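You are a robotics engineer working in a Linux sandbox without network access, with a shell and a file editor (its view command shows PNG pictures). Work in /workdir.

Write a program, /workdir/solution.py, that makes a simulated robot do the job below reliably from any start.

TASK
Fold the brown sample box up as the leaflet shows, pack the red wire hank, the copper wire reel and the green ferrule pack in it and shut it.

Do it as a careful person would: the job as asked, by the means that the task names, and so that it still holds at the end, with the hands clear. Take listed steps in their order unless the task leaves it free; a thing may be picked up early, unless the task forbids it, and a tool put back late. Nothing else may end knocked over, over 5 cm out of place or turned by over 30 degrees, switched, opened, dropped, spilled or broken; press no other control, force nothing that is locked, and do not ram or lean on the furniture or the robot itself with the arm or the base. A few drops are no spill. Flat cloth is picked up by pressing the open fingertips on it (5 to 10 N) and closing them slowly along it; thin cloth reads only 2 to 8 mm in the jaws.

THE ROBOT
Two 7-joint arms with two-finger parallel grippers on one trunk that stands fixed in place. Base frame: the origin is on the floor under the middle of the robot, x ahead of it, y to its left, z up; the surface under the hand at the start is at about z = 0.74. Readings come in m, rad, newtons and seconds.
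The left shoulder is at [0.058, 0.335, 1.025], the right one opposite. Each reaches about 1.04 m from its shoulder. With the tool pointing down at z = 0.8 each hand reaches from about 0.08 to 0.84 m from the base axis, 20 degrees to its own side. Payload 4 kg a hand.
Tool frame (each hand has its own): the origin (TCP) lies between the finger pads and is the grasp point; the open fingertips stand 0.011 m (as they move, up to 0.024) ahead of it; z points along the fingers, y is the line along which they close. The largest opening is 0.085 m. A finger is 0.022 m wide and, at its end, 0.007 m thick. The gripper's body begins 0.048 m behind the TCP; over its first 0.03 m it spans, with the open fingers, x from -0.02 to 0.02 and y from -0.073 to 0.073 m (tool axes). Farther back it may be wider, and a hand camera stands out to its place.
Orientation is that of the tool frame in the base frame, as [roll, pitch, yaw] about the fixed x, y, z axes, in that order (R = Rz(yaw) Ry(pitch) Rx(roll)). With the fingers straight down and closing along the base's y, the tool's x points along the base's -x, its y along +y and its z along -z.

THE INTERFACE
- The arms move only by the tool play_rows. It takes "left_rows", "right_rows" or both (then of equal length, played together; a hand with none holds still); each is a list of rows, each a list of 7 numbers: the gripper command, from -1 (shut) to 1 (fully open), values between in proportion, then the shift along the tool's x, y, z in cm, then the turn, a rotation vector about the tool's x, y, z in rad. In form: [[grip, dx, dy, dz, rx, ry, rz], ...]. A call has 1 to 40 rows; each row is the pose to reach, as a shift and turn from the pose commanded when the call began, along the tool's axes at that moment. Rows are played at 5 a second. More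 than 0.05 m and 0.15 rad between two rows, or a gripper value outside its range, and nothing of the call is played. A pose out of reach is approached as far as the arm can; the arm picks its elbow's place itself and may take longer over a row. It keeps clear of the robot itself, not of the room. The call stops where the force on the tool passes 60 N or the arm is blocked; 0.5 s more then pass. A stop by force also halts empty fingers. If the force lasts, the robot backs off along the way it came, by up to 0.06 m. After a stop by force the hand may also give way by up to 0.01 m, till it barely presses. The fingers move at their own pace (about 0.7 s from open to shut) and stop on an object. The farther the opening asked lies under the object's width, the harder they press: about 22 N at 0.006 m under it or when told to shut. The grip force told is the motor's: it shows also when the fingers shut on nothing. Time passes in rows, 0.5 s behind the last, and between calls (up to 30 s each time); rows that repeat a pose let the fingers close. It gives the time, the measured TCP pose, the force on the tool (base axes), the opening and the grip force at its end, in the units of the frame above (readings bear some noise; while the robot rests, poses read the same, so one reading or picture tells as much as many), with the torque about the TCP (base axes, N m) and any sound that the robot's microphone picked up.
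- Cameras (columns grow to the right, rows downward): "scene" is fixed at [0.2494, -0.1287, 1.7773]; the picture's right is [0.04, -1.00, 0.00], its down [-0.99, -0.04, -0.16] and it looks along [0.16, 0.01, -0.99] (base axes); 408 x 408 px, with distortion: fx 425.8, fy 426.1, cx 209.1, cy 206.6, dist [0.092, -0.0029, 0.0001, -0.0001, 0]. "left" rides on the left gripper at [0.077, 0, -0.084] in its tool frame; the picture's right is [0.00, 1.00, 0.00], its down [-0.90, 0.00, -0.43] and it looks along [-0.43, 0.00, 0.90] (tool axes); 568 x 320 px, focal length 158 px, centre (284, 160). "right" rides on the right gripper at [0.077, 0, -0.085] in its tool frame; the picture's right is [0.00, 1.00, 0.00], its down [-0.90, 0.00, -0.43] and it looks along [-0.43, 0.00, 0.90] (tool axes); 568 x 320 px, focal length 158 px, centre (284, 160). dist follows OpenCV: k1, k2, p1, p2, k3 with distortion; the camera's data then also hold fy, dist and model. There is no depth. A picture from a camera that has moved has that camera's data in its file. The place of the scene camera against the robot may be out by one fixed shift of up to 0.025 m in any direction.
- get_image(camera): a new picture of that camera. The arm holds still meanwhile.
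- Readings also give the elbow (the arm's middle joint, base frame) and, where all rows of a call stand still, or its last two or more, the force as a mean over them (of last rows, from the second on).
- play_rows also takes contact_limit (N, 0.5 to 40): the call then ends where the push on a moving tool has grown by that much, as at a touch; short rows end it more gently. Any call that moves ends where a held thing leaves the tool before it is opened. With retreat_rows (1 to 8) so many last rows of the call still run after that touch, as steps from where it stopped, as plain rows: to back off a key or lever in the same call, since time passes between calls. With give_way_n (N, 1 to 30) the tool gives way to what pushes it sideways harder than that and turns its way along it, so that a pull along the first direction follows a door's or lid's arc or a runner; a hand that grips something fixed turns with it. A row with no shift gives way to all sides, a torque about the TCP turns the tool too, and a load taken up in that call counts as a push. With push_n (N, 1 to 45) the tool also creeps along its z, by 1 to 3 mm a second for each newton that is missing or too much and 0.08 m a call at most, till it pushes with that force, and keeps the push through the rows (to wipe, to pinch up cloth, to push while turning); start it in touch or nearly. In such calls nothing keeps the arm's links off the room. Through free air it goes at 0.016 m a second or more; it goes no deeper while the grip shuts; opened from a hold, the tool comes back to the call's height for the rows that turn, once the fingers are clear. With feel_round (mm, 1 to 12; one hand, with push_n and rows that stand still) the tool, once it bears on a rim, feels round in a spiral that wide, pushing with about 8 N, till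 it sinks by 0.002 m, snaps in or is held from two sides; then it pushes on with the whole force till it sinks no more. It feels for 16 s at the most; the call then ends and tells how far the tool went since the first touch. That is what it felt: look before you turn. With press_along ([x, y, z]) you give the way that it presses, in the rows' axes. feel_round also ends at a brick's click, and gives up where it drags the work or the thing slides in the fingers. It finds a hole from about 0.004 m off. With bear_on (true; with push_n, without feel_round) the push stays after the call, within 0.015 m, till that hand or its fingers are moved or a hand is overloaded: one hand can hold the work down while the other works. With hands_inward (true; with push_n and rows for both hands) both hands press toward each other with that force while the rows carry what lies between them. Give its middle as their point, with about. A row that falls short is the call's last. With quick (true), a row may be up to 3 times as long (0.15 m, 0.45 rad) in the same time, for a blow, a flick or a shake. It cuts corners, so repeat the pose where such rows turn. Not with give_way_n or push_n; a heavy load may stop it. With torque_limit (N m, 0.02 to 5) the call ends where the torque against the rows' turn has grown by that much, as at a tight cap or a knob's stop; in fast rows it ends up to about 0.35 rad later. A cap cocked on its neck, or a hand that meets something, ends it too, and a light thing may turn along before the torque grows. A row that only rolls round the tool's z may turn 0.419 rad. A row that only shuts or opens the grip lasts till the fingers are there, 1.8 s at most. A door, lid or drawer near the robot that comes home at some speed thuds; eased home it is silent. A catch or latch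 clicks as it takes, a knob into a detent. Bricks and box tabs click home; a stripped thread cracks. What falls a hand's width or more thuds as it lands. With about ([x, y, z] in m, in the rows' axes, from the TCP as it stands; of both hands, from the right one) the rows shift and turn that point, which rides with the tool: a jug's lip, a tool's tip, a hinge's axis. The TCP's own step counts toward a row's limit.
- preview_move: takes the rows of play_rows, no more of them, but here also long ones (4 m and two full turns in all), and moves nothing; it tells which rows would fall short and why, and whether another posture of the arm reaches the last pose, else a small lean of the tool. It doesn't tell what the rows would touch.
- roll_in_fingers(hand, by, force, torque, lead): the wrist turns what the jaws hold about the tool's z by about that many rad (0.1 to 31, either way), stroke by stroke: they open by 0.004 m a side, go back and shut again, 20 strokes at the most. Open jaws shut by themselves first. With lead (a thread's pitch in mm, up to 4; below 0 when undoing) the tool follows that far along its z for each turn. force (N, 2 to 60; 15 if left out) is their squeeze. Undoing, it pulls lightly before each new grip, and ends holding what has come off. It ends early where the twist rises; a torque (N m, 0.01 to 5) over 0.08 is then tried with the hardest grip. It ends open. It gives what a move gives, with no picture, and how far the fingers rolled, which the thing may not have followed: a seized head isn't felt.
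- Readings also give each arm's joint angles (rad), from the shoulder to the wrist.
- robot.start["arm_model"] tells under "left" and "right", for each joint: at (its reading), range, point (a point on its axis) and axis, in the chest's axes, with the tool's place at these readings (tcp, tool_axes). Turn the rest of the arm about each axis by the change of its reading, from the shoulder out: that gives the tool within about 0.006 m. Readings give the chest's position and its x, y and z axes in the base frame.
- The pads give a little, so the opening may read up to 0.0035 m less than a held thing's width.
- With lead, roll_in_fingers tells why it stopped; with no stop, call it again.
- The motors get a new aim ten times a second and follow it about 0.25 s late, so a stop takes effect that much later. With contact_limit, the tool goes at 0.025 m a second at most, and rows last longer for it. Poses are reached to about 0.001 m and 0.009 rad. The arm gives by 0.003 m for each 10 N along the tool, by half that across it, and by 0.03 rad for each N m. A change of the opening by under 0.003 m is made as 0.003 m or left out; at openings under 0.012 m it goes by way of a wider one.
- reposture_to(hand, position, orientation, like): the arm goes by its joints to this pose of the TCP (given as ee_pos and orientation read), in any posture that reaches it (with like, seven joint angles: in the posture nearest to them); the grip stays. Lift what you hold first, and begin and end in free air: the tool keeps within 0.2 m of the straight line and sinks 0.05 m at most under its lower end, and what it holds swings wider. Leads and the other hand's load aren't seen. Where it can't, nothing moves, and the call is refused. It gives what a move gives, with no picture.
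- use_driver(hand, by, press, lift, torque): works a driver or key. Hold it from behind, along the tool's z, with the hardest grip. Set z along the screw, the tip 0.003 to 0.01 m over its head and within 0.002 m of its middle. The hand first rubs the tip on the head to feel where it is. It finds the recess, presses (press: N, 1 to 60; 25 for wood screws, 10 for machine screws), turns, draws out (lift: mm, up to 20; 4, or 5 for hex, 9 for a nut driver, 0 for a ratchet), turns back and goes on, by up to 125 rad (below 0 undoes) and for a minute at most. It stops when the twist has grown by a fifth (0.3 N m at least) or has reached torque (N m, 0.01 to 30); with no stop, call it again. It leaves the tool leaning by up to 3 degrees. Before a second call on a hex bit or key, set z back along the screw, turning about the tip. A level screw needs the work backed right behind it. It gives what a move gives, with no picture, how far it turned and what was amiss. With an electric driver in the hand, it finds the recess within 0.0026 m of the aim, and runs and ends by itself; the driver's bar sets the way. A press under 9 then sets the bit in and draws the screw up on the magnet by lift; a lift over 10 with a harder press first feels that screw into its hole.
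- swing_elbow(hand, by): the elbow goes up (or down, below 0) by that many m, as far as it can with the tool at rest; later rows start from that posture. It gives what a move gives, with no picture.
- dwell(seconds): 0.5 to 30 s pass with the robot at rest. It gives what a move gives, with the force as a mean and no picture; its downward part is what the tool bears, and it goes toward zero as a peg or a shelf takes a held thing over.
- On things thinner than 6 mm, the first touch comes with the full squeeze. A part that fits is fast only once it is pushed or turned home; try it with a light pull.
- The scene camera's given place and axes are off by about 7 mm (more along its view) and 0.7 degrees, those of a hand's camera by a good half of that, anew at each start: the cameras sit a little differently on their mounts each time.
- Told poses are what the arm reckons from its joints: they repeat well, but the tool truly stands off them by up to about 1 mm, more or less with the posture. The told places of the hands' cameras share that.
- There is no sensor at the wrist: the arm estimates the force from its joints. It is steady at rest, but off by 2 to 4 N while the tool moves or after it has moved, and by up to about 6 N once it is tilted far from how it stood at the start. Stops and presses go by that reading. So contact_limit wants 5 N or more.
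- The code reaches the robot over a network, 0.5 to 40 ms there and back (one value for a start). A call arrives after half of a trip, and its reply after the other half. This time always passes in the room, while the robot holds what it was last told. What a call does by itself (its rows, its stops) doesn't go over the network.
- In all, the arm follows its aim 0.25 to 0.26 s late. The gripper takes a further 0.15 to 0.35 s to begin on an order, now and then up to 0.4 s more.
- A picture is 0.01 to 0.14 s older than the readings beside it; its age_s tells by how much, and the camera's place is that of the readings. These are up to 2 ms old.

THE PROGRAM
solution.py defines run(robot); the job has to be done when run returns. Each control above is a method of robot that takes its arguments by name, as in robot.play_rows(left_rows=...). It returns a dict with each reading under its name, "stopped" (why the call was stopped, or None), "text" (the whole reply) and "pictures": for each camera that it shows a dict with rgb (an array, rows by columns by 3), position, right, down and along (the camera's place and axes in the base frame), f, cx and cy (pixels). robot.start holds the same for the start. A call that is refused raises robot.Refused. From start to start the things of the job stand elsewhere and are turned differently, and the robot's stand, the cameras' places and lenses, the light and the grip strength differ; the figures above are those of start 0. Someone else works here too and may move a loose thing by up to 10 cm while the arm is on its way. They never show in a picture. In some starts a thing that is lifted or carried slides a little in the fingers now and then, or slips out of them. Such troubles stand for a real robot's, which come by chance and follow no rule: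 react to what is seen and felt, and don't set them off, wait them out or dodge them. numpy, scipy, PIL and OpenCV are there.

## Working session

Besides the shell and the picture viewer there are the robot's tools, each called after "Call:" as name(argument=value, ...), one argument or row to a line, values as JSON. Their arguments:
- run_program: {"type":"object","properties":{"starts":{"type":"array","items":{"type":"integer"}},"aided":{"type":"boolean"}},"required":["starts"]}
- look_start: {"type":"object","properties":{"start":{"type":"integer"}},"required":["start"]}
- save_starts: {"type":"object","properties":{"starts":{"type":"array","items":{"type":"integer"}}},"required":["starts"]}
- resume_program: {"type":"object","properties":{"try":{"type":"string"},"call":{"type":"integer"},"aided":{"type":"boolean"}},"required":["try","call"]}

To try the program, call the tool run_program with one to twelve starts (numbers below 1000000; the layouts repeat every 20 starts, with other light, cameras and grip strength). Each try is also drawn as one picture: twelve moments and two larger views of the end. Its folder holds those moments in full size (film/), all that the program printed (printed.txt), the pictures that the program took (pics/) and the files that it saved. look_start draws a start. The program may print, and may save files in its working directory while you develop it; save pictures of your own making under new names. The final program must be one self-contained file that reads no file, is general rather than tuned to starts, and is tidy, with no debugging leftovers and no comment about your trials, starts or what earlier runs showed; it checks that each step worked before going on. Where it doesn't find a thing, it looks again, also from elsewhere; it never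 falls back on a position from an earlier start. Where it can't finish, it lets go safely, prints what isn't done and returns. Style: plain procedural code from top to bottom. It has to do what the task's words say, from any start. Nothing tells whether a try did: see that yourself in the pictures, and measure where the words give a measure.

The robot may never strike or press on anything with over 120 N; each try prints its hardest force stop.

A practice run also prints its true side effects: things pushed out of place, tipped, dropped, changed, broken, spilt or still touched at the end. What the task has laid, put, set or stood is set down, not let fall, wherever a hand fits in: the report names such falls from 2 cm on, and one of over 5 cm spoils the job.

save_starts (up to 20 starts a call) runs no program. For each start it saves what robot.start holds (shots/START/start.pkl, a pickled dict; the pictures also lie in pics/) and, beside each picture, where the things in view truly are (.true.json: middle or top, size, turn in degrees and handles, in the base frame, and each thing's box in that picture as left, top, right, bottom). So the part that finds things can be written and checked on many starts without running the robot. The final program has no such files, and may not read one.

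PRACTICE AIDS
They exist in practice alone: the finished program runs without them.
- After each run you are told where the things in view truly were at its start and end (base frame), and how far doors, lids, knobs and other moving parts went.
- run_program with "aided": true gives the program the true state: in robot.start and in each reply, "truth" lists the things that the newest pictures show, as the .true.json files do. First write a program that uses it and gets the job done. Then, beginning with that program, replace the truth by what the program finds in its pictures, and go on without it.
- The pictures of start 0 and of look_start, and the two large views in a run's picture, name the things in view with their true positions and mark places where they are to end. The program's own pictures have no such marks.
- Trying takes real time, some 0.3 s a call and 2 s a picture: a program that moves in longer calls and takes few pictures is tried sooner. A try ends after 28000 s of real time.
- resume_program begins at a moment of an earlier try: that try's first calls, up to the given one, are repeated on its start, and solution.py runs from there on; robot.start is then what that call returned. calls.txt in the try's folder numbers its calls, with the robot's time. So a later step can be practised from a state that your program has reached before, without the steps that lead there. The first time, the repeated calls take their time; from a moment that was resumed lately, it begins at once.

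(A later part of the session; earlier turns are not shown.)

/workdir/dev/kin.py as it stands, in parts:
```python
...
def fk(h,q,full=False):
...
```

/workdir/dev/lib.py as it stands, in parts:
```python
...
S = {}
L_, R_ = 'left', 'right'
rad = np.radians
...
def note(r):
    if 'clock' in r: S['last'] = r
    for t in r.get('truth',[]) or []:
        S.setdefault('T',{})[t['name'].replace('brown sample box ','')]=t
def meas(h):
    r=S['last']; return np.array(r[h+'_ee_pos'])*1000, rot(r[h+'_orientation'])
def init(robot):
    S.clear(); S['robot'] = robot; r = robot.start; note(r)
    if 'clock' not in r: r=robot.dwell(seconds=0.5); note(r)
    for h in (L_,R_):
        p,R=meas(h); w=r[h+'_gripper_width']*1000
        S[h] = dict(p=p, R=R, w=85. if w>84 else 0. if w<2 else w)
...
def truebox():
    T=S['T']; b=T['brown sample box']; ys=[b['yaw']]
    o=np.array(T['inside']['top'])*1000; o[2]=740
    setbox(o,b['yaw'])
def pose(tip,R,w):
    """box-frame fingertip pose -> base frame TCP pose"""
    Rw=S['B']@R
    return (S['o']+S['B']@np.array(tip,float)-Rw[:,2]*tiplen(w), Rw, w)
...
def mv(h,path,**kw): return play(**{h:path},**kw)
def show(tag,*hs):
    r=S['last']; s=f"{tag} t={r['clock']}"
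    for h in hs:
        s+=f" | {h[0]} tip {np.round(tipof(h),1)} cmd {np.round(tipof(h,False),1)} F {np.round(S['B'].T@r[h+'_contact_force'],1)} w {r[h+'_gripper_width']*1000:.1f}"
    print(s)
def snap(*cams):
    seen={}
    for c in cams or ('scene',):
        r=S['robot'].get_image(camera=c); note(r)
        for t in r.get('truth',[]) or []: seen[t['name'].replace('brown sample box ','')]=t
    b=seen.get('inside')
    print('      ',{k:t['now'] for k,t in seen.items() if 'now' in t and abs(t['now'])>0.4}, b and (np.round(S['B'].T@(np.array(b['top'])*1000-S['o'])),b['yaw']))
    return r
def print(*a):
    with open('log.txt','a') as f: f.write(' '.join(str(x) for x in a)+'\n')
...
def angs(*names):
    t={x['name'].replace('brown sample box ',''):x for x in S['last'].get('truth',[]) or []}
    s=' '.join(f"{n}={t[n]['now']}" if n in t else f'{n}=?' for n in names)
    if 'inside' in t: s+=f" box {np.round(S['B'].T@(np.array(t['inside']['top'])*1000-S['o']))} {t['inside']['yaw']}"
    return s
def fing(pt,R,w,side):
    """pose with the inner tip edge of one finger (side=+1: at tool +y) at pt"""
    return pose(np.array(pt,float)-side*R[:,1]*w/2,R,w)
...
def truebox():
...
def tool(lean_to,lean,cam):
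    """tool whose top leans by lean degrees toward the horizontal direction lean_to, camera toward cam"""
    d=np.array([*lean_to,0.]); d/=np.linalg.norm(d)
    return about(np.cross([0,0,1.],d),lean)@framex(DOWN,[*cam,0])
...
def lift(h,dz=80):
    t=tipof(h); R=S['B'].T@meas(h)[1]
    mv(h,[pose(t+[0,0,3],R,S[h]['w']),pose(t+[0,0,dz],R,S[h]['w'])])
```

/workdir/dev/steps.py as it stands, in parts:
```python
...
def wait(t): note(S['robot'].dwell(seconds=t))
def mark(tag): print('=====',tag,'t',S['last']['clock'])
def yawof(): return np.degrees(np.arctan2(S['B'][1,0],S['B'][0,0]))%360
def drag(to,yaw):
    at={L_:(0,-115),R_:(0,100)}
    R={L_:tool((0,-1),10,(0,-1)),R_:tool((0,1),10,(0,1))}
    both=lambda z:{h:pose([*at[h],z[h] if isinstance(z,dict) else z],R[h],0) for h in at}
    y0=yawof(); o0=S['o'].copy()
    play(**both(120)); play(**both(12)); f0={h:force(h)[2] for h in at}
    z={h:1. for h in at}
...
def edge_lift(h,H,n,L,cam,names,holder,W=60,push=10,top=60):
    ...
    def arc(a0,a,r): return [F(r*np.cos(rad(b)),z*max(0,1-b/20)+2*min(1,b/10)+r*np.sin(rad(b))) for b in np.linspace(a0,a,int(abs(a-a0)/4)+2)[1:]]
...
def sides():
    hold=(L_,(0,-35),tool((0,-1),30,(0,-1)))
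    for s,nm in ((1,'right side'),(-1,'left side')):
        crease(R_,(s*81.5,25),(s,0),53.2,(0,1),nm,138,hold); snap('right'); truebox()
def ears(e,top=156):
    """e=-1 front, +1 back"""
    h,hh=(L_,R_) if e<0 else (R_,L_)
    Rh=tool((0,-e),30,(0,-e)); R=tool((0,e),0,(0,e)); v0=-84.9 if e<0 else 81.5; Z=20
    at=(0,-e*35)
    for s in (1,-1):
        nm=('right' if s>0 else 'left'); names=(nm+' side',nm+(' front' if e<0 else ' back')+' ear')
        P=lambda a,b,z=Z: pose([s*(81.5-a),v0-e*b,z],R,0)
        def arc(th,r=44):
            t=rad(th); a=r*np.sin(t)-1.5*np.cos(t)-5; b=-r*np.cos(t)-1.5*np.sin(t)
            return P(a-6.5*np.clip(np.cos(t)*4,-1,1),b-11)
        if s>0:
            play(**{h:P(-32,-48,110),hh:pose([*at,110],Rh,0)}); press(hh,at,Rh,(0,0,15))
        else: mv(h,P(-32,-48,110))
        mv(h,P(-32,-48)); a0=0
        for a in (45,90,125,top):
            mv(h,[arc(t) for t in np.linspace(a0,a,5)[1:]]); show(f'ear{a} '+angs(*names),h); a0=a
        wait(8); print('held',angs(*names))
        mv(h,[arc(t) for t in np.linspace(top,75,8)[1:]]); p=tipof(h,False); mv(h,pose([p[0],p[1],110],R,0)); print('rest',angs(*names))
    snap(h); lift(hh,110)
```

```bash
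cd /workdir; ./lg; ./pv 2:6
```

```text
/workdir/runs/016_start2
box [ 396.2 -124.9] 167.12 6
dragged box [ 5. 16. 3.] 177.0 t=15.4 | l tip [ -0.3 -111.3 4.5] cmd [ 0. -115. -1.2] F [ 1. 4.2 10.4] w 0.0 | r tip [ 0.6 100.9 4. ] cmd [ -0. 100. 0.1] F [ 5. 2.8 10.3] w 0.0
 {'wall top': 1.0} (array([ 5., 14., 3.]), 177.0)
box [424.8 -64.1] 176.76 6
===== dragged t 17.5
pressed box [-0. -0. 3.] 177.0 t=28.3 | l tip [ -0.6 -35.8 8.1] cmd [ 3.9 -38.2 -8.1] F [ 2.4 -1.5 30.3] w 0.0
push right side=0.1 box [-0. -0. 3.] 177.0 t=30.2 | r tip [103.4 24.4 1.7] cmd [94.8 25. 0.3] F [15.4 -1.4 3.6] w 61.6
top right side=52.6 box [-0. -0. 3.] 177.0 t=33.9 | r tip [81.5 25.2 43.6] cmd [73.2 25. 41.5] F [12.9 -0.2 6.9] w 61.6
out right side=22.7 box [-0. -0. 3.] 177.0
held right side=132.2 box [-0. -0. 3.] 177.0 t=49.9 | r tip [24.8 24.3 32.5] cmd [24.2 25. 30.3] F [ 3.8 -2. 3.2] w 60.0
end right side=77.6 box [ 1. -1. 3.] 177.0
 {'right side': 77.6, 'wall top': 1.0} (array([ 1., -1., 3.]), 177.0)
box [424.3 -63.2] 177.26 6
pressed box [0. 1. 3.] 177.0 t=64.8 | l tip [ -1.1 -36.2 8.1] cmd [ 2.3 -40.2 -8.4] F [ 3. 0. 31.] w 0.0
push left side=2.2 box [0. 1. 3.] 177.0 t=66.7 | r tip [-103.3 25.3 3.3] cmd [-94.8 25. 0.5] F [-11. -2.1 -0.3] w 61.2
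top left side=57.2 box [0. 1. 3.] 177.0 t=70.7 | r tip [-78.8 26. 45.9] cmd [-73.2 25. 41.5] F [-6.3 -0.7 4.7] w 61.2
out left side=24.2 box [0. 1. 3.] 177.0
held left side=132.2 box [0. 1. 3.] 177.0 t=86.6 | r tip [-24.9 25. 32.8] cmd [-24.2 25. 30.3] F [ 0.2 -0.7 1.7] w 60.0
end left side=77.6 box [-1. -0. 3.] 177.0
 {'left side': 77.6, 'right side': 77.6, 'wall top': 0.9} (array([-1., -0., 3.]), 177.0)
box [424.6 -63.2] 176.94 6
===== sides t 89.9
pressed box [-0. 1. 3.] 177.0 t=97.6 | l tip [ -0.8 -36.3 8.1] cmd [ 1.3 -37.1 0.8] F [ 2.7 -2.6 14.8] w 0.0
ear45 right side=89.3 right back ear=41.6 box [-0. 1. 3.] 177.0 t=100.1 | r tip [ 63.6 125.4 20. ] cmd [ 62.9 124.7 20. ] F [ 3.5 1.3 -0.1] w 0.0
ear90 right side=87.7 right back ear=89.7 box [-0. 1. 3.] 177.0 t=101.5 | r tip [42.7 94.4 19.8] cmd [42.5 94. 20. ] F [2.1 0.5 0.4] w 0.0
ear125 right side=81.1 right back ear=126.3 box [-0. 1. 3.] 177.0 t=102.8 | r tip [43.5 68.7 20.1] cmd [43.1 68.5 20. ] F [ 1.2 0.6 -0.4] w 0.0
ear156 right side=69.7 right back ear=156.0 box [-0. 1. 3.] 177.0 t=104.1 | r tip [61.3 53.1 19.8] cmd [60.7 52.9 20. ] F [ 2.2 0.1 -0.9] w 0.0
held right side=69.6 right back ear=155.8 box [-0. 1. 3.] 177.0
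rest right side=69.6 right back ear=92.5 box [-0. 1. 3.] 177.0
ear45 left side=89.9 left back ear=43.1 box [-0. 1. 3.] 177.0 t=119.8 | r tip [-62. 125.2 19.5] cmd [-62.9 124.7 20. ] F [ 0. -2.1 -0.8] w 0.0
ear90 left side=87.2 left back ear=89.6 box [-0. 1. 3.] 177.0 t=121.1 | r tip [-42. 94.6 20. ] cmd [-42.5 94. 20. ] F [ 0.9 0.5 -1.3] w 0.0
ear125 left side=81.1 left back ear=125.5 box [-0. 1. 3.] 177.0 t=122.5 | r tip [-42.2 68.4 19.5] cmd [-43.1 68.5 20. ] F [ 0.7 -0.1 -0.1] w 0.0
ear156 left side=69.3 left back ear=153.8 box [-0. 1. 3.] 177.0 t=123.8 | r tip [-59.7 53.5 20.2] cmd [-60.7 52.9 20. ] F [ 2.6 -0.8 0.2] w 0.0
held left side=69.1 left back ear=153.4 box [-0. 1. 3.] 177.0
rest left side=69.1 left back ear=91.0 box [-0. 1. 3.] 177.0
 {'wall top': 0.9, 'left back ear': 91.0, 'left side': 69.1, 'right side': 69.6, 'right back ear': 92.5} (array([-0., 1., 3.]), 177.0)
box [424.6 -63.2] 176.94 6
===== back ears t 136.9
pressed box [-0. -0. 3.] 177.0 t=144.1 | r tip [ 0.3 35.7 7.5] cmd [ 1.2 35.7 2.6] F [ 1.3 -0.2 14.2] w 0.0
 TEXT ['left hand out of reach, approached as far as the arm can: row 1 (row 1: joint 1, 7 at its end (1 is at the shoulder); short by 0.027 m and 0.0 rad)']
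 TEXT ['left hand out of reach, approached as far as the arm can: row 1 (row 1: joint 1, 7 at its end (1 is at the shoulder); short by 0.021 m and 0.0 rad)']
ear45 right side=69.6 right front ear=-0.0 box [-0. -0. 3.] 177.0 t=145.6 | l tip [ 108.7 -136.7 97.2] cmd [ 108.7 -136.7 97.2] F [-0.1 -0. -1. ] w 0.0
 TEXT ['left hand out of reach, approached as far as the arm can: row 1 (row 1: joint 1, 7 at its end (1 is at the shoulder); short by 0.022 m and 0.017 rad)']
ear90 right side=69.6 right front ear=-0.0 box [-0. -0. 3.] 177.0 t=146.3 | l tip [ 103.1 -136.4 89.7] cmd [ 103.1 -136.4 89.7] F [-0.3 -0.8 -1.2] w 0.0
 TEXT ['left hand out of reach, approached as far as the arm can: row 1 (row 1: joint 1, 7 at its end (1 is at the shoulder); short by 0.03 m and 0.017 rad)']
ear125 right side=69.6 right front ear=-0.0 box [-0. -0. 3.] 177.0 t=147.2 | l tip [ 98.3 -135.4 86.5] cmd [ 98.3 -135.4 86.5] F [-0.7 -0.3 -1.5] w 0.0
 TEXT ['left hand out of reach, approached as far as the arm can: row 1 (row 1: joint 1, 7 at its end (1 is at the shoulder); short by 0.033 m and 0.017 rad)']
ear156 right side=69.6 right front ear=-0.0 box [-0. -0. 3.] 177.0 t=148.0 | l tip [ 96. -133.2 84.5] cmd [ 96. -133.2 84.5] F [ 0.4 0.8 -1.9] w 0.0
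held right side=69.6 right front ear=-0.0 box [-0. -0. 3.] 177.0
 TEXT ['left hand out of reach, approached as far as the arm can: row 1 (row 1: joint 1, 7 at its end (1 is at the shoulder); short by 0.033 m and 0.017 rad)']
rest right side=69.6 right front ear=-0.0 box [-0. -0. 3.] 177.0
ear45 left side=88.7 left front ear=42.8 box [-0. -0. 3.] 177.0 t=162.2 | l tip [ -62.3 -129.1 19. ] cmd [ -62.9 -128.1 20. ] F [-1.4 -1.7 -2.9] w 0.0
 TEXT ['left hand out of reach, approached as far as the arm can: row 4 (row 4: joint 1, 7 at its end (1 is at the shoulder); short by 0.005 m and 0.0 rad)']
ear90 left side=86.7 left front ear=83.0 box [-0. -0. 3.] 177.0 t=163.5 | l tip [ -44. -102.5 20. ] cmd [ -44. -102.5 20. ] F [-1.1 -1.5 -1.6] w 0.0
 TEXT ['left hand out of reach, approached as far as the arm can: row 1 (row 1: joint 1, 7 at its end (1 is at the shoulder); short by 0.012 m and 0.017 rad)']
ear125 left side=86.1 left front ear=84.3 box [-0. -0. 3.] 177.0 t=164.3 | l tip [ -43.9 -101.4 19.5] cmd [ -43.9 -101.4 19.5] F [-1. -2.1 -1.6] w 0.0
 TEXT ['left hand out of reach, approached as far as the arm can: row 1 (row 1: joint 1, 7 at its end (1 is at the shoulder); short by 0.033 m and 0.017 rad)']
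ear156 left side=85.3 left front ear=86.0 box [-0. -0. 3.] 177.0 t=165.0 | l tip [ -43.9 -100.1 20.1] cmd [ -43.9 -100.1 20.1] F [-0.5 -0.8 -0.9] w 0.0
held left side=85.2 left front ear=86.0 box [-0. -0. 3.] 177.0
 TEXT ['left hand out of reach, approached as far as the arm can: row 1 (row 1: joint 1, 7 at its end (1 is at the shoulder); short by 0.02 m and 0.017 rad)']
 TEXT ['left hand out of reach, approached as far as the arm can: row 3 (row 3: joint 1 at its end (1 is at the shoulder); short by 0.01 m and 0.017 rad)']
rest left side=73.1 left front ear=49.8 box [-0. -0. 3.] 177.0
 {'left back ear': 89.0, 'right back ear': 88.0, 'left front ear': 49.8, 'left side': 73.1, 'right side': 69.6, 'wall top': 0.8} (array([-0., -0., 3.]), 177.0)
box [424.3 -63.6] 177.1 6
===== front ears t 176.9
 {'left front ear': 49.8, 'right back ear': 88.0, 'left back ear': 89.0, 'wall top': 0.8, 'left side': 73.1, 'right side': 69.6} (array([0., 0., 3.]), 177.0)
10 17.5 s get_image
48 89.9 s get_image
74 136.9 s play_rows
100 176.9 s play_rows
/workdir/runs/016_start2 ['061_right.png', '092_right.png', '123_left.png', '125_scene.png']
```

View /workdir/v.png

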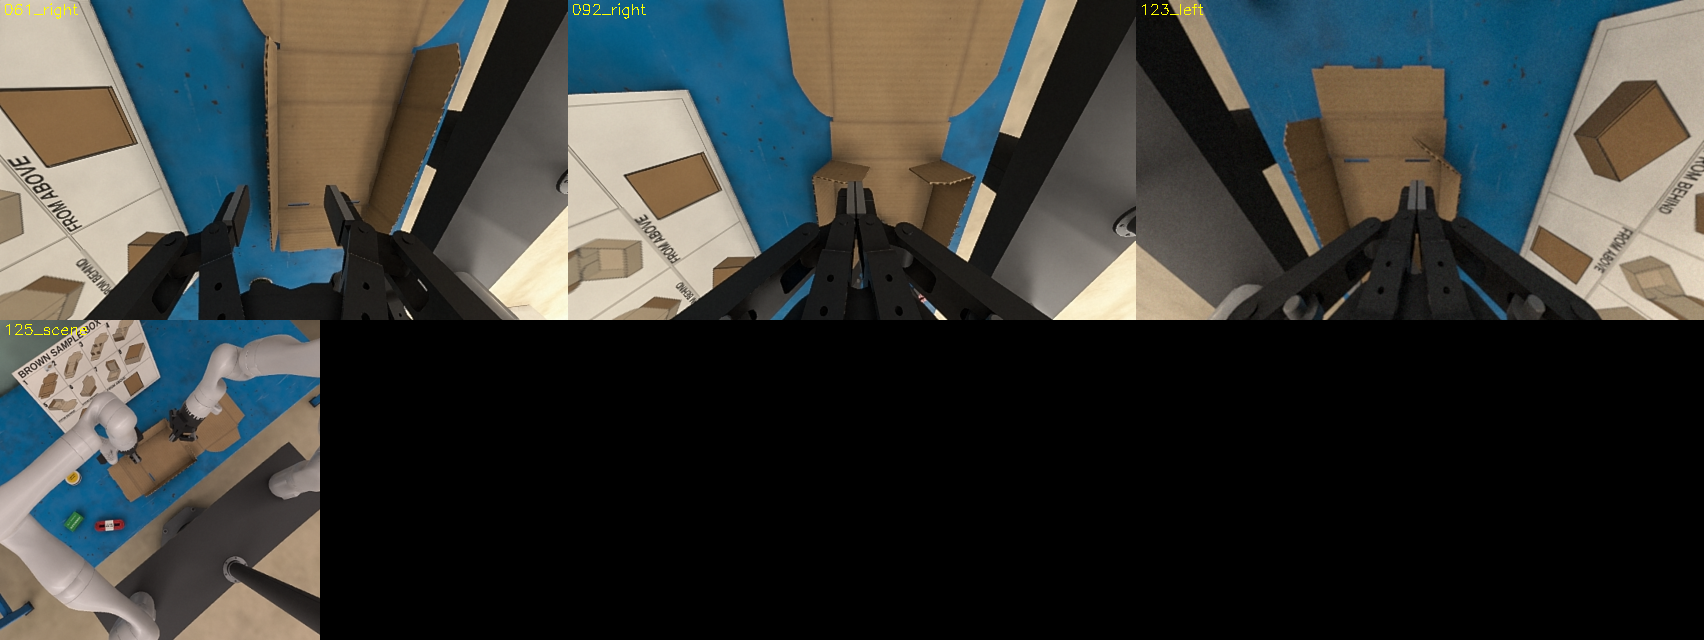

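```bash
cd /workdir; cat dev/kin.py | head -40; python3 - <<'E'
import pickle,numpy as np
d=pickle.load(open('shots/2/start.pkl','rb'))
for h in ('left','right'):
    m=d['arm_model'][h]
    print(h,{k:v for k,v in m.items() if k!='joints'})
    for j in m['joints']: print('  ',j)
print([k for k in d])
E
```

```text
import numpy as np, pickle
from scipy.spatial.transform import Rotation as Rot
M=pickle.load(open('/workdir/shots/10/start.pkl','rb'))['arm_model']
CH=np.array([0,0,1.025])
def fk(h,q,full=False):
    m=M[h]; R=np.eye(3); t=np.zeros(3); P=[];A=[]
    for i in range(7):
        a=np.array(m['axis'][i]); a=a/np.linalg.norm(a); p=np.array(m['point'][i])
        P.append(R@p+t+CH); A.append(R@a)
        Ri=Rot.from_rotvec(a*(q[i]-m['at'][i])).as_matrix()
        t=R@(p-Ri@p)+t; R=R@Ri
    tcp=R@np.array(m['tcp'])+t+CH; Rt=R@np.array(m['tool_axes']).T
    return (tcp,Rt,np.array(P),np.array(A)) if full else (tcp,Rt)
def jac(h,q,off=0):
    p,R,P,A=fk(h,q,True); p=p+R[:,2]*off
    return np.vstack([np.cross(A,p-P).T,A.T])
left {'at': [2.33909, -0.80826, 1.40394, 1.62141, 0.79779, 1.65457, 2.2218], 'range': [[-3.05433, 3.05433], [-2.19911, 2.19911], [-3.05433, 3.05433], [0.03491, 2.53073], [-3.05433, 3.05433], [-2.04204, 2.04204], [-3.05433, 3.05433]], 'point': [[0.06, 0.33, -0.1284], [0.0639, 0.3263, 0.0], [0.1742, 0.4312, 0.1453], [0.2761, 0.5383, 0.2952], [0.3981, 0.3706, 0.3174], [0.4618, 0.2865, 0.3264], [0.4618, 0.2862, 0.159]], 'axis': [[0.0, 0.0, -1.0], [0.7191, -0.6949, 0.0], [0.5025, 0.52, 0.6907], [0.5927, 0.3744, -0.7131], [0.6032, -0.793, 0.085], [0.7959, 0.6055, 0.0001], [0.0009, -0.001, -1.0]], 'slides': [False, False, False, False, False, False, False], 'tcp': [0.4619, 0.2861, 0.0169], 'tool_axes': [[-1.0, 0.0007, -0.0009], [0.0007, 1.0, -0.001], [0.0009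, -0.001, -1.0]]}Traceback (most recent call last):
  File "<stdin>", line 6, in <module>
KeyError: 'joints'
```

```bash
cd /workdir; python3 - <<'E'
import pickle,numpy as np
np.set_printoptions(suppress=True,precision=2,linewidth=200)
for s in range(20):
    d=pickle.load(open(f'shots/{s}/start.pkl','rb'))
    print(s,np.array(d['arm_model']['left']['at']),np.array(d['arm_model']['right']['at']))
print([k for k in d]); print(d['arm_model']['right']['range'])
E
```

```text
0 [-0.29  0.61 -0.99  1.46  0.51  1.34  2.41] [-0.69  0.58 -1.09  1.56  0.53  1.32  2.67]
1 [ 0.2   0.63 -0.47  1.28  0.28  1.3   2.47] [ 0.65  0.51  1.11  1.58 -0.47  1.34 -2.62]
2 [ 2.34 -0.81  1.4   1.62  0.8   1.65  2.22] [ 0.29  0.39 -0.4   1.34  0.15  1.44  2.46]
3 [ 0.    0.58 -0.64  1.38  0.35  1.29  2.48] [-0.66  0.69 -1.42  1.6   0.69  1.45  2.33]
4 [-0.05  0.56 -0.72  1.29  0.36  1.43  2.49] [-0.63  0.66 -1.39  1.55  0.65  1.47  2.35]
5 [ 0.24  0.34 -0.39  1.38  0.13  1.45  2.51] [-0.47  0.47 -0.95  1.6   0.39  1.28  2.6 ]
6 [-0.5   0.59 -1.23  1.44  0.56  1.5   2.42] [-0.13  0.58 -0.78  1.44  0.41  1.28  2.46]
7 [-0.66  0.29 -0.92  1.58  0.24  1.38  2.86] [ 0.43  0.49 -0.31  1.4   0.15  1.27  2.4 ]
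8 [ 0.15  0.31 -0.44  1.47  0.13  1.39  2.55] [-0.44  0.55 -1.05  1.54  0.49  1.33  2.47]
9 [ 0.23  0.36 -0.42  1.39  0.15  1.43  2.49] [-0.3   0.56 -0.97  1.42  0.46  1.4   2.47]
10 [-0.11  0.55 -0.71  1.45  0.37  1.28  2.51] [-0.2   0.52 -0.84  1.36  0.39  1.43  2.52]
11 [ 2.42 -0.86  1.46  1.65  0.85  1.6   2.16] [ 0.21  0.62 -0.46  1.27  0.27  1.31  2.48]
12 [-0.12  0.55 -0.71  1.46  0.36  1.27  2.51] [-0.5   0.55 -1.2   1.39  0.5   1.54  2.48]
13 [-0.02  0.52 -0.61  1.36  0.29  1.36  2.56] [-0.4   0.59 -1.03  1.58  0.52  1.27  2.43]
14 [-0.01  0.5  -0.55  1.41  0.27  1.3   2.59] [-0.35  0.52 -0.99  1.4   0.43  1.45  2.51]
15 [-0.21  0.53 -0.84  1.4   0.39  1.38  2.51] [-0.26  0.57 -0.88  1.52  0.45  1.26  2.46]
16 [ 0.11  0.58 -0.52  1.32  0.28  1.32  2.51] [-0.65  0.55 -1.34  1.44  0.53  1.56  2.49]
17 [-0.18  0.43 -0.66  1.41  0.26  1.39  2.66] [-0.02  0.35 -0.71  1.43  0.23  1.44  2.45]
18 [ 0.07  0.5  -0.47  1.33  0.22  1.36  2.6 ] [ 0.62  0.51  1.11  1.56 -0.47  1.36 -2.61]
19 [ 0.48  0.54  1.2   1.51 -0.51  1.44 -2.4 ] [ 0.81  0.41 -0.03  1.45  0.01  1.29  2.3 ]
['stopped', 'text', 'clock', 'left_ee_pos', 'left_orientation', 'left_contact_force', 'left_torque', 'left_gripper_width', 'left_grasp_force', 'left_joint angles', 'left_elbow', 'right_ee_pos', 'right_orientation', 'right_contact_force', 'right_torque', 'right_gripper_width', 'right_grasp_force', 'right_joint angles', 'right_elbow', 'chest position', 'chest axes', 'pictures', 'arm_model']
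[[-3.05433, 3.05433], [-2.19911, 2.19911], [-3.05433, 3.05433], [0.03491, 2.53073], [-3.05433, 3.05433], [-2.04204, 2.04204], [-3.05433, 3.05433]]
```

```bash
cd /workdir; cat > dev/like.py <<'E'
import sys; sys.path.insert(0,'dev')
from kin import *
from scipy.optimize import least_squares
np.set_printoptions(suppress=True,precision=2)
def ik(h,p,R,q3=0,q0=None):
    def f(q):
        t,Rt=fk(h,q); return np.r_[t-p,0.3*Rot.from_matrix(Rt@R.T).as_rotvec(),0.1*(q[2]-q3)]
    return least_squares(f,q0 if q0 is not None else [0,0.5,0,1.4,0,1.3,0]).x
if __name__=='__main__':
    for h,p in (('left',[.42,.17,1.0]),('right',[.42,-.25,1.0]),('left',[.42,.17,1.05]),('right',[.42,-.25,1.05])):
        print(h,ik(h,np.array(p),np.diag([1.,-1,-1])))
E
python3 dev/like.py
```

```text
left [ 0.41  0.25 -0.    1.72 -0.    1.17 -0.41]
right [ 0.21  0.2   0.    1.8   0.    1.15 -0.22]
left [ 0.41  0.21  0.    1.6  -0.    1.32 -0.41]
right [ 0.22  0.16 -0.    1.68  0.    1.31 -0.22]
```

```bash
cd /workdir; python3 - <<'E'
s=open('dev/steps.py').read()
s=s.replace("def mark(tag): print('=====',tag,'t',S['last']['clock'])","""def mark(tag):
    for h in (L_,R_):
        q=np.array(S['Q'][h]); print('   q',h[0],q.min(0).round(1),q.max(0).round(1)); S['Q'][h]=[S['Q'][h][-1]]
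    print('=====',tag,'t',S['last']['clock'])
def ready():
    for h,y in ((L_,0.2),(R_,-0.27)):
        r=S['robot'].reposture_to(hand=h,position=[0.42,y,1.03],orientation=[np.pi,0,0],like=[0.35,0.25,0,1.7,0,1.2,-0.35]); note(r)
        S[h]['p'],S[h]['R']=meas(h); print(h,r[h+'_joint angles'],r['stopped'])""")
s+='''
def chain(al,be,r):
    """point on the outer face of the inner wall, r from its hinge"""
    d=lambda a:np.array([-np.cos(rad(a)),np.sin(rad(a))])
    return np.array([-88.2,1.5])+53.2*d(al)+6.7*d(al+be/2)+r*d(al+be)+1.5*d(al+be-90)
NM=('front wall','wall top','inner wall','left side','left front ear','right front ear')
def front1():
    hold=(R_,(0,-20),tool((0,1),30,(0,1)))
    edge_lift(L_,(0,-145),(0,-1),54.3,(-1,0),NM[:3],hold,push=8)
def front2(W=70):
    R=tool((0,-1),0,(-1,0)); sd=np.sign(R[1,1])
    def A(al,be,r=40,w=W):
        v,z=chain(al,be,r); ab=al+be
        if ab<88: v,z=chain(al,be,50); z-=12
        return fing([0,v-6.5*np.clip((185-ab)/10,0,1),z],R,w,sd)
    mv(L_,[fing([0,-215,70],R,60,sd),fing([0,-215,70],R,W,sd),fing([0,-215,8],R,W,sd)])
    a0=np.array([10,20.])
    for a in ((30,30),(50,40),(70,50),(85,65),(90,80),(90,95),(90,110),(90,125)):
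        mv(L_,[A(*x) for x in np.linspace(a0,a,5)[1:]]); show(f'{a} '+angs(*NM),L_); a0=np.array(a)
    snap('left')
    for be in (135,150,165,175,180):
        v,z=chain(90,be,40); w=v+89.7
        mv(L_,[fing([0,v,z],R,w,sd)]*3); show(f'{be} '+angs(*NM),L_)
    mv(L_,[fing([0,v-2,z],R,w-4,sd)]*3); show(f'pinch '+angs(*NM),L_)
    snap('left'); mv(L_,[pose([0,-85,z],R,40)]*3); show(f'open '+angs(*NM),L_); mv(L_,pose([0,-85,120],R,40)); lift(R_,120); snap('left','scene')
'''
open('dev/steps.py','w').write(s)
s=open('dev/lib.py').read()
s=s.replace("    if 'clock' in r: S['last'] = r\n","    if 'clock' in r:\n        S['last'] = r\n        for h in (L_,R_): S.setdefault('Q',{}).setdefault(h,[]).append(r[h+'_joint angles'])\n")
open('dev/lib.py','w').write(s)
E
cat > dev/e5.py <<'E'
def run(robot):
    init(robot); truebox(); ready(); mark('ready')
    drag(np.array([430,-50]),180); snap('scene'); truebox(); mark('dragged')
    sides(); mark('sides')
    ears(1); truebox(); mark('back ears')
    ears(-1); truebox(); mark('front ears')
    front1(); mark('front1'); front2(); mark('front2')
E
cat dev/lib.py dev/steps.py dev/e5.py > solution.py
```

```text
(no output)
```

Call:
run_program(
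  starts=[2],
  aided=true,
)

```text
start 2: the program ran to its end; ended at 240 s after 137 calls; force stops 0; side effects: none; picture: runs/017_start2/film.png
truly, at the start (base frame, m): brown sample box middle [0.397, -0.123, 0.741], turned 167.0 degrees; red wire hank middle [0.341, 0.248, 0.749], turned -125.0 degrees; brown sample box inside top [0.396, -0.125, 0.743], turned 167.0 degrees; copper wire reel middle [0.562, 0.245, 0.75], turned -82.0 degrees; green ferrule pack middle [0.432, 0.335, 0.75], turned 104.0 degrees; brown sample box left side middle [0.502, -0.147, 0.741], turned to -0.0 degrees (shut 90.0, open 0.0); brown sample box front wall middle [0.422, -0.013, 0.741], turned to -0.0 degrees (shut 90.0, open 0.0); brown sample box left front ear middle [0.527, -0.038, 0.741], turned to -0.0 degrees (shut 90.0, open 0.0); brown sample box wall top middle [0.428, 0.016, 0.741], turned to -0.0 degrees (shut 90.0, open 0.0); brown sample box inner wall middle [0.435, 0.045, 0.741], turned to -0.0 degrees (shut 90.0, open 0.0); brown sample box right side middle [0.291, -0.099, 0.741], turned to -0.0 degrees (shut 90.0, open 0.0); brown sample box back wall middle [0.371, -0.234, 0.741], turned to -0.0 degrees (shut 90.0, open 0.0); brown sample box right front ear middle [0.316, 0.011, 0.741], turned to -0.0 degrees (shut 90.0, open 0.0); brown sample box left back ear middle [0.477, -0.257, 0.741], turned to 0.0 degrees (shut 90.0, open 0.0); brown sample box right back ear middle [0.266, -0.209, 0.741], turned to 0.0 degrees (shut 90.0, open 0.0); leaflet middle [0.767, -0.045, 0.873], turned -90.0 degrees
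truly, at the end (base frame, m): brown sample box middle [0.436, -0.093, 0.741], turned 175.0 degrees; red wire hank middle [0.341, 0.248, 0.749], turned -125.0 degrees; brown sample box inside top [0.436, -0.095, 0.743], turned 175.0 degrees; copper wire reel middle [0.562, 0.245, 0.75], turned -82.0 degrees; green ferrule pack middle [0.432, 0.335, 0.75], turned 104.0 degrees; brown sample box right front ear middle [0.381, 0.0, 0.776], turned to 78.7 degrees (shut 90.0, open 0.0); brown sample box front wall middle [0.445, 0.02, 0.741], turned to -0.0 degrees (shut 90.0, open 0.0); brown sample box left front ear middle [0.535, 0.012, 0.766], turned to -0.0 degrees (shut 90.0, open 0.0); brown sample box wall top middle [0.447, 0.049, 0.742], turned to 15.6 degrees (shut 90.0, open 0.0); brown sample box left side middle [0.527, -0.1, 0.766], turned to 69.1 degrees (shut 90.0, open 0.0); brown sample box right side middle [0.346, -0.086, 0.767], turned to 71.6 degrees (shut 90.0, open 0.0); brown sample box inner wall middle [0.449, 0.077, 0.752], turned to 4.5 degrees (shut 90.0, open 0.0); brown sample box left back ear middle [0.493, -0.182, 0.777], turned to 89.0 degrees (shut 90.0, open 0.0); brown sample box right back ear middle [0.367, -0.173, 0.776], turned to 86.5 degrees (shut 90.0, open 0.0); brown sample box back wall middle [0.427, -0.206, 0.742], turned to 0.1 degrees (shut 90.0, open 0.0); brown sample box lid middle [0.419, -0.314, 0.742], turned to -0.1 degrees (shut 90.0, open 0.0)
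truly, parts that move: brown sample box left side turns from 90 (shut) to 0 (open) degrees: -0 at the start, -0 to 132.4 on the way, 69.1 at the end; brown sample box front wall turns from 90 (shut) to 0 (open) degrees: -0 at the start, -0.1 to 0.2 on the way, -0 at the end; brown sample box left front ear turns from 90 (shut) to 0 (open) degrees: -0 at the start, -0 to -0 on the way, -0 at the end; brown sample box wall top turns from 90 (shut) to 0 (open) degrees: -0 at the start, -0 to 38.1 on the way, 15.6 at the end; brown sample box inner wall turns from 90 (shut) to 0 (open) degrees: -0 at the start, -0 to 17.4 on the way, 4.5 at the end; brown sample box right side turns from 90 (shut) to 0 (open) degrees: -0 at the start, -0 to 131.6 on the way, 71.6 at the end; brown sample box back wall turns from 90 (shut) to 0 (open) degrees: -0 at the start, -0 to 0.2 on the way, 0.1 at the end; brown sample box right front ear turns from 90 (shut) to 0 (open) degrees: -0 at the start, -3.1 to 134.2 on the way, 78.7 at the end
```

```bash
cd /workdir; ./lg | grep -v '^ear[49]\|^ear12\|^pressed\|^top r\|^top l\|^out r\|^out l\|^push r\|^push l' | sed 's/box \[[^]]*\] 1[0-9][0-9].0//g'; ./pv 4:
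```

```text
/workdir/runs/017_start2
box [ 396.2 -124.9] 167.12 6
left [0.344, 0.201, 0.003, 1.686, -0.002, 1.257, -0.335] None
right [0.19, 0.159, 0.037, 1.737, -0.009, 1.244, -0.152] None
 q l [ 0.3 -0.8 0. 1.6 -0. 1.3 -0.3] [2.3 0.2 1.4 1.7 0.8 1.7 2.2]
 q r [ 0.2 0.2 -0.4 1.3 -0. 1.2 -0.2] [0.3 0.4 0. 1.7 0.1 1.4 2.5]
===== ready t 16.4
dragged  t=26.3 | l tip [ -2.4 -111.3 4.1] cmd [ 0. -115. -1.3] F [-0.3 3.4 7.9] w 0.0 | r tip [ 0.7 102.4 3.9] cmd [ -0. 100. -0.2] F [ 4.7 3.1 12.2] w 0.0
 {'wall top': 0.9} (array([ 5., 14., 3.]), 177.0)
box [424.9 -63.9] 176.59 6
 q l [ 0.3 0.2 0. 1.7 -0.5 0.5 -1.8] [ 0.7 0.8 0.2 1.9 -0. 1.3 -0.3]
 q r [ 0.1 0.2 -0. 1.7 -0.6 0.2 -1.7] [ 0.5 0.7 0.2 2.3 -0. 1.2 -0.2]
===== dragged t 28.4
held right side=131.6  t=60.1 | r tip [23.8 25.3 32.1] cmd [24.2 25. 30.3] F [ 3.4 -2. 1.7] w 60.4
end right side=77.3 
 {'right side': 77.3, 'wall top': 0.9} (array([-1., 0., 3.]), 177.0)
box [426.1 -63.4] 177.44 6
held left side=132.4  t=95.4 | r tip [-24.9 24.7 32.9] cmd [-24.2 25. 30.3] F [ 1.1 -0.5 2.4] w 60.4
end left side=77.7 
 {'left side': 77.7, 'right side': 77.3, 'wall top': 0.9} (array([ 0., -0., 3.]), 177.0)
box [426.4 -63.2] 176.93 6
 q l [ 0.2 0.5 -0.4 1.8 -0.9 0.3 -1.8] [ 0.7 0.8 0.2 2. -0.4 0.8 -1.1]
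 q r [ 0.5 0.4 0.2 1.4 -0.3 0.3 -2.3] [ 1.1 0.9 0.3 2.2 -0.1 1.1 -1.6]
===== sides t 99.4
ear156 right side=68.6 right back ear=154.7  t=114.3 | r tip [61. 52.1 21.9] cmd [60.7 52.9 20. ] F [ 0.5 0. -1.2] w 0.0
held right side=68.2 right back ear=154.5 
rest right side=68.2 right back ear=91.6 
ear156 left side=69.5 left back ear=153.7  t=134.1 | r tip [-59.7 52.4 20.6] cmd [-60.7 52.9 20. ] F [ 2.9 -1.3 0.6] w 0.0
held left side=69.1 left back ear=153.1 
rest left side=69.1 left back ear=90.4 
 {'left side': 69.1, 'wall top': 0.8, 'left back ear': 90.4, 'right side': 68.2, 'right back ear': 91.5} (array([ 0., -0., 3.]), 177.0)
box [426.4 -63.2] 176.93 6
 q l [ 0.2 0.6 -0.3 1.9 -0.9 0.3 -1.4] [ 0.4 0.8 -0.1 1.9 -0.8 0.6 -1.1]
 q r [ 0.4 0.2 0.2 1.5 -0.3 0.3 -2. ] [ 0.8 0.8 0.3 2.4 -0.1 1.1 -1.7]
===== back ears t 147.2
ear156 right side=75.1 right front ear=131.9  t=160.9 | l tip [ 57.9 -57.8 19.5] cmd [ 60.7 -56.3 20. ] F [-1.4 -3.7 -0.5] w 0.0
held right side=71.6 right front ear=134.2 
rest right side=71.7 right front ear=78.8 
ear156 left side=69.1 left front ear=-0.0  t=180.7 | l tip [-62.9 -55.9 19.1] cmd [-60.7 -56.3 20. ] F [ 0. -0.8 -0.3] w 0.0
held left side=69.1 left front ear=-0.0 
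rest left side=69.1 left front ear=-0.0 
 {'right side': 71.7, 'right back ear': 86.5, 'left back ear': 89.1, 'left side': 69.1, 'right front ear': 78.8, 'wall top': 0.6} (array([-11., 32., 3.]), 175.0)
box [435.9 -96.1] 175.39 6
 q l [ 0.4 0.4 -0.1 1.3 -0.8 0.5 -2.1] [ 1. 0.9 0.3 2.1 -0.2 1.1 -1.4]
 q r [-0.1 0.5 -0.4 1.8 -1. 0.3 -1.8] [ 0.6 0.8 0.3 2.1 -0.2 0.9 -0.8]
===== front ears t 193.9
push front wall=-0.0 wall top=0.5 inner wall=-0.0  t=207.6 | l tip [ -0.9 -167.9 1.8] cmd [ 0. -161.4 0.5] F [ -1.3 -11.4 0.9] w 61.2
top front wall=-0.1 wall top=38.1 inner wall=17.4  t=211.4 | l tip [ -1. -144.7 47.4] cmd [ -0. -138.2 44.2] F [ 0.1 -10.1 5.3] w 61.6
out front wall=-0.0 wall top=15.6 inner wall=4.5 
 q l [ 0.4 0.6 -0.2 1.5 -0.2 0.5 -1.9] [ 0.8 0.8 0.3 1.8 0.1 1. -0.5]
 q r [-0.1 0.5 -0.4 2.1 -1.1 0.3 -1.2] [ 0.1 0.8 -0.1 2.1 -0.8 0.7 -0.8]
===== front1 t 215.1
(30, 30) front wall=-0.0 wall top=15.6 inner wall=4.5 left side=69.1 left front ear=-0.0 right front ear=78.8  t=218.9 | l tip [ -0.2 -208. 62.2] cmd [ -0. -206.8 63.4] F [-0.5 -0.2 -2.3] w 69.6
(50, 40) front wall=-0.0 wall top=15.6 inner wall=4.5 left side=69.1 left front ear=-0.0 right front ear=78.8  t=220.2 | l tip [ 0.3 -168.4 88.5] cmd [ -0. -167.7 88.5] F [-1.1 -0.9 -1.5] w 70.0
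(70, 50) front wall=-0.0 wall top=15.6 inner wall=4.5 left side=69.1 left front ear=-0.0 right front ear=78.8  t=221.7 | l tip [ -0.4 -129.5 93.2] cmd [ -0. -128.6 93.6] F [-1.1 -1.3 -1. ] w 70.0
(85, 65) front wall=-0.0 wall top=15.6 inner wall=4.5 left side=69.1 left front ear=-0.0 right front ear=78.8  t=223.1 | l tip [ -0.1 -97.6 81. ] cmd [ -0. -97.4 81.7] F [-0.7 -0.3 -1.1] w 70.0
(90, 80) front wall=-0.0 wall top=15.6 inner wall=4.5 left side=69.1 left front ear=-0.0 right front ear=78.8  t=224.4 | l tip [ -0.7 -87.1 67.6] cmd [ -0. -86.3 68.3] F [-1.2 -0.3 -1.1] w 70.0
(90, 95) front wall=-0.0 wall top=15.6 inner wall=4.5 left side=69.1 left front ear=-0.0 right front ear=78.8  t=226.5 | l tip [ -0.5 -78.8 57. ] cmd [ 0. -78.3 57.2] F [-0.4 -2.6 -3.5] w 69.6
(90, 110) front wall=-0.0 wall top=15.6 inner wall=4.5 left side=69.1 left front ear=-0.0 right front ear=78.8  t=227.8 | l tip [ -0.3 -79.3 47. ] cmd [ -0. -79.6 46.3] F [-1.1 -1.7 0.2] w 70.0
(90, 125) front wall=-0.0 wall top=15.6 inner wall=4.5 left side=69.1 left front ear=-0.0 right front ear=78.8  t=229.2 | l tip [ -0.5 -83.4 35.5] cmd [ -0. -83.6 36.1] F [-0.3 -0.5 -0.1] w 70.0
 {'right front ear': 78.8, 'wall top': 15.6, 'right side': 71.7, 'left side': 69.1, 'inner wall': 4.5, 'right back ear': 86.5, 'left back ear': 89.0} (array([-0., -1., 3.]), 175.0)
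135 front wall=-0.0 wall top=15.6 inner wall=4.5 left side=69.1 left front ear=-0.0 right front ear=78.8  t=230.3 | l tip [ -2.5 -72.9 34.7] cmd [ 0. -71.2 30. ] F [ 0.4 -6.1 4.8] w 37.2
150 front wall=-0.0 wall top=15.6 inner wall=4.5 left side=69.1 left front ear=-0.0 right front ear=78.8  t=231.5 | l tip [ -0.5 -74.8 23. ] cmd [ -0. -75.1 22.5] F [ 0.2 -0.5 -2.1] w 29.2
165 front wall=-0.0 wall top=15.6 inner wall=4.5 left side=69.1 left front ear=-0.0 right front ear=78.8  t=232.6 | l tip [ -0.9 -79.7 17.9] cmd [ -0. -79.7 17.3] F [-0.9 0.2 -1.9] w 20.0
175 front wall=-0.0 wall top=15.6 inner wall=4.5 left side=69.1 left front ear=-0.0 right front ear=78.8  t=233.8 | l tip [ -0.1 -83.2 15.7] cmd [ -0. -83.1 15.3] F [-1.3 0.1 -1.7] w 13.2
180 front wall=-0.0 wall top=15.6 inner wall=4.5 left side=69.1 left front ear=-0.0 right front ear=78.8  t=234.9 | l tip [ -0.8 -84.4 15.5] cmd [ 0. -84.8 14.7] F [-1.2 -0.1 -1.6] w 10.0
pinch front wall=-0.0 wall top=15.6 inner wall=4.5 left side=69.1 left front ear=-0.0 right front ear=78.8  t=236.6 | l tip [ -0.8 -84.8 15.3] cmd [ 0. -84.8 14.7] F [-0.8 -0.1 -1.6] w 6.4
 {'right front ear': 78.8, 'wall top': 15.6, 'right side': 71.7, 'left side': 69.1, 'inner wall': 4.5, 'right back ear': 86.5, 'left back ear': 89.0} (array([-0., -1., 3.]), 175.0)
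open front wall=-0.0 wall top=15.6 inner wall=4.5 left side=69.1 left front ear=-0.0 right front ear=78.8  t=237.8 | l tip [ -0.3 -84.9 15.3] cmd [ 0. -85. 14.7] F [-0.9 -0.9 -1.2] w 40.4
 {'right front ear': 78.7, 'wall top': 15.6, 'right side': 71.6, 'left side': 69.1, 'inner wall': 4.5, 'left back ear': 89.0, 'right back ear': 86.5} (array([-0., -1., 3.]), 175.0)
 q l [ 0.3 0.6 -0.2 1.5 0.1 0.5 -0.7] [ 0.7 0.8 -0.1 1.9 0.1 1. -0.5]
 q r [-0.1 0.4 -0.4 2. -1.1 0.2 -1.3] [ 0.2 0.8 -0.1 2.1 -0.8 0.6 -0.8]
===== front2 t 240.3
2 16.4 s reposture_to
11 28.4 s get_image
48 99.4 s play_rows
75 147.2 s play_rows
101 193.9 s play_rows
115 215.1 s play_rows
136 240.3 s get_image
/workdir/runs/017_start2 ['125_left.png', '153_left.png', '161_left.png', '165_left.png', '166_scene.png']
```

View /workdir/v.png

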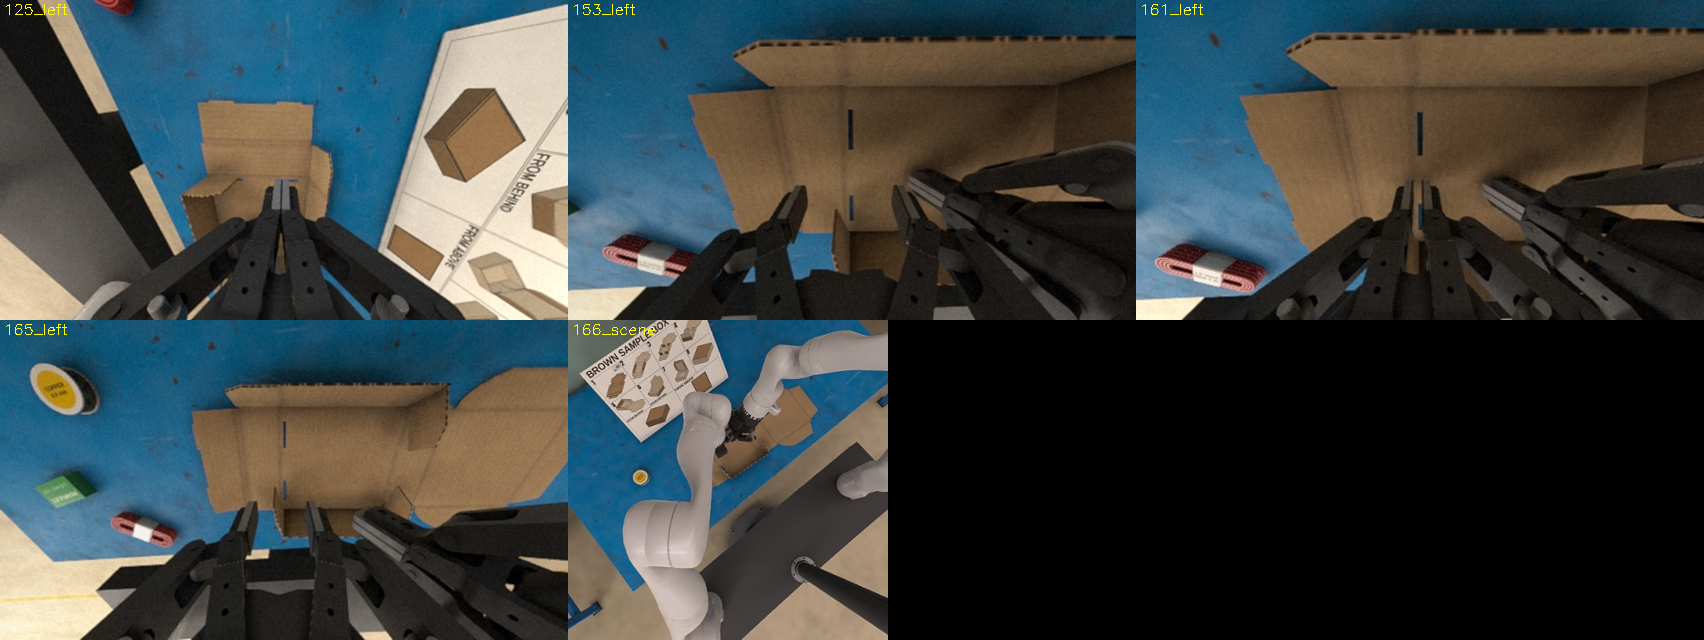

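```bash
cd /workdir; ./lg | sed -n '/back ears t/,/front ears t/p' | cut -c1-170; ls runs/017_start2/film
```

```text
===== back ears t 147.2
pressed box [ 0. -0. 3.] 177.0 t=154.4 | r tip [ 0.8 34.4 7.7] cmd [ 2.5 35.2 1.2] F [ 2.2 0.4 14.6] w 0.0
ear45 right side=77.0 right front ear=7.0 box [-17. 15. 3.] 166.0 t=156.9 | l tip [ 61.2 -127.3 19. ] cmd [ 62.9 -128.1 20. ] F [ 1. -1.3 -1.2] w 0.0
ear90 right side=91.9 right front ear=69.9 box [-17. 15. 3.] 166.0 t=158.2 | l tip [ 41.7 -97.9 19. ] cmd [ 42.5 -97.4 20. ] F [ 1.4 -4.4 -2.2] w 0.0
ear125 right side=89.0 right front ear=119.4 box [-17. 28. 3.] 168.0 t=159.6 | l tip [ 40. -76.4 18.2] cmd [ 43.1 -71.9 20. ] F [-2.2 -8.2 -1.6] w 0.0
ear156 right side=75.1 right front ear=131.9 box [-10. 33. 3.] 175.0 t=160.9 | l tip [ 57.9 -57.8 19.5] cmd [ 60.7 -56.3 20. ] F [-1.4 -3.7 -0.5] w 0.0
held right side=71.6 right front ear=134.2 box [-11. 33. 3.] 175.0
rest right side=71.7 right front ear=78.8 box [-11. 33. 3.] 175.0
ear45 left side=69.1 left front ear=-0.0 box [-11. 32. 3.] 175.0 t=176.7 | l tip [ -64. -127. 19.7] cmd [ -62.9 -128.1 20. ] F [-1.4 -1.8 -2.2] w 0.0
ear90 left side=69.1 left front ear=-0.0 box [-11. 32. 3.] 175.0 t=178.0 | l tip [-44. -96.8 19.3] cmd [-42.5 -97.4 20. ] F [-1.3 0.3 -1.9] w 0.0
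ear125 left side=69.1 left front ear=-0.0 box [-11. 32. 3.] 175.0 t=179.4 | l tip [-44.7 -72. 18.6] cmd [-43.1 -71.9 20. ] F [-0.1 -1.6 -0.8] w 0.0
ear156 left side=69.1 left front ear=-0.0 box [-11. 32. 3.] 175.0 t=180.7 | l tip [-62.9 -55.9 19.1] cmd [-60.7 -56.3 20. ] F [ 0. -0.8 -0.3] w 0.0
held left side=69.1 left front ear=-0.0 box [-11. 32. 3.] 175.0
rest left side=69.1 left front ear=-0.0 box [-11. 32. 3.] 175.0
 {'right side': 71.7, 'right back ear': 86.5, 'left back ear': 89.1, 'left side': 69.1, 'right front ear': 78.8, 'wall top': 0.6} (array([-11., 32., 3.]), 175.0)
box [435.9 -96.1] 175.39 6
 q l [ 0.4 0.4 -0.1 1.3 -0.8 0.5 -2.1] [ 1. 0.9 0.3 2.1 -0.2 1.1 -1.4]
 q r [-0.1 0.5 -0.4 1.8 -1. 0.3 -1.8] [ 0.6 0.8 0.3 2.1 -0.2 0.9 -0.8]
===== front ears t 193.9
00_0s.png
01_22s.png
02_34s.png
03_52s.png
04_72s.png
05_95s.png
06_107s.png
07_130s.png
08_160s.png
09_189s.png
10_223s.png
11_240s.png
```

```bash
cd /workdir; python3 - <<'E'
s=open('dev/steps.py').read()
s=s.replace("Rh=tool((0,-e),30,(0,-e))","Rh=tool((0,-e),15,(0,-e))").replace("at=(0,-e*35)","at=(0,-e*30)")
s=s.replace("hold=(R_,(0,-20),tool((0,1),30,(0,1)))","hold=(R_,(0,20),tool((0,1),18,(0,1)))")
s=s.replace("a0=np.array([10,20.])","a0=np.array([0,20.])").replace("for a in ((30,30),(50,40)","for a in ((8,32),(30,35),(50,40)")
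s=s.replace("for a in (45,90,125,top):\n            mv(h,[arc(t) for t in np.linspace(a0,a,5)[1:]]); show(f'ear{a} '+angs(*names),h); a0=a","mv(h,[arc(t) for t in np.linspace(0,top,16)[1:]])")
open('dev/steps.py','w').write(s)
E
cat > dev/e6.py <<'E'
def run(robot):
    init(robot); snap('right'); truebox()
    ears(-1); truebox(); mark('front ears')
    front1(); mark('front1'); front2(); mark('front2')
E
cat dev/lib.py dev/steps.py dev/e6.py > solution.py
```

```text
(no output)
```

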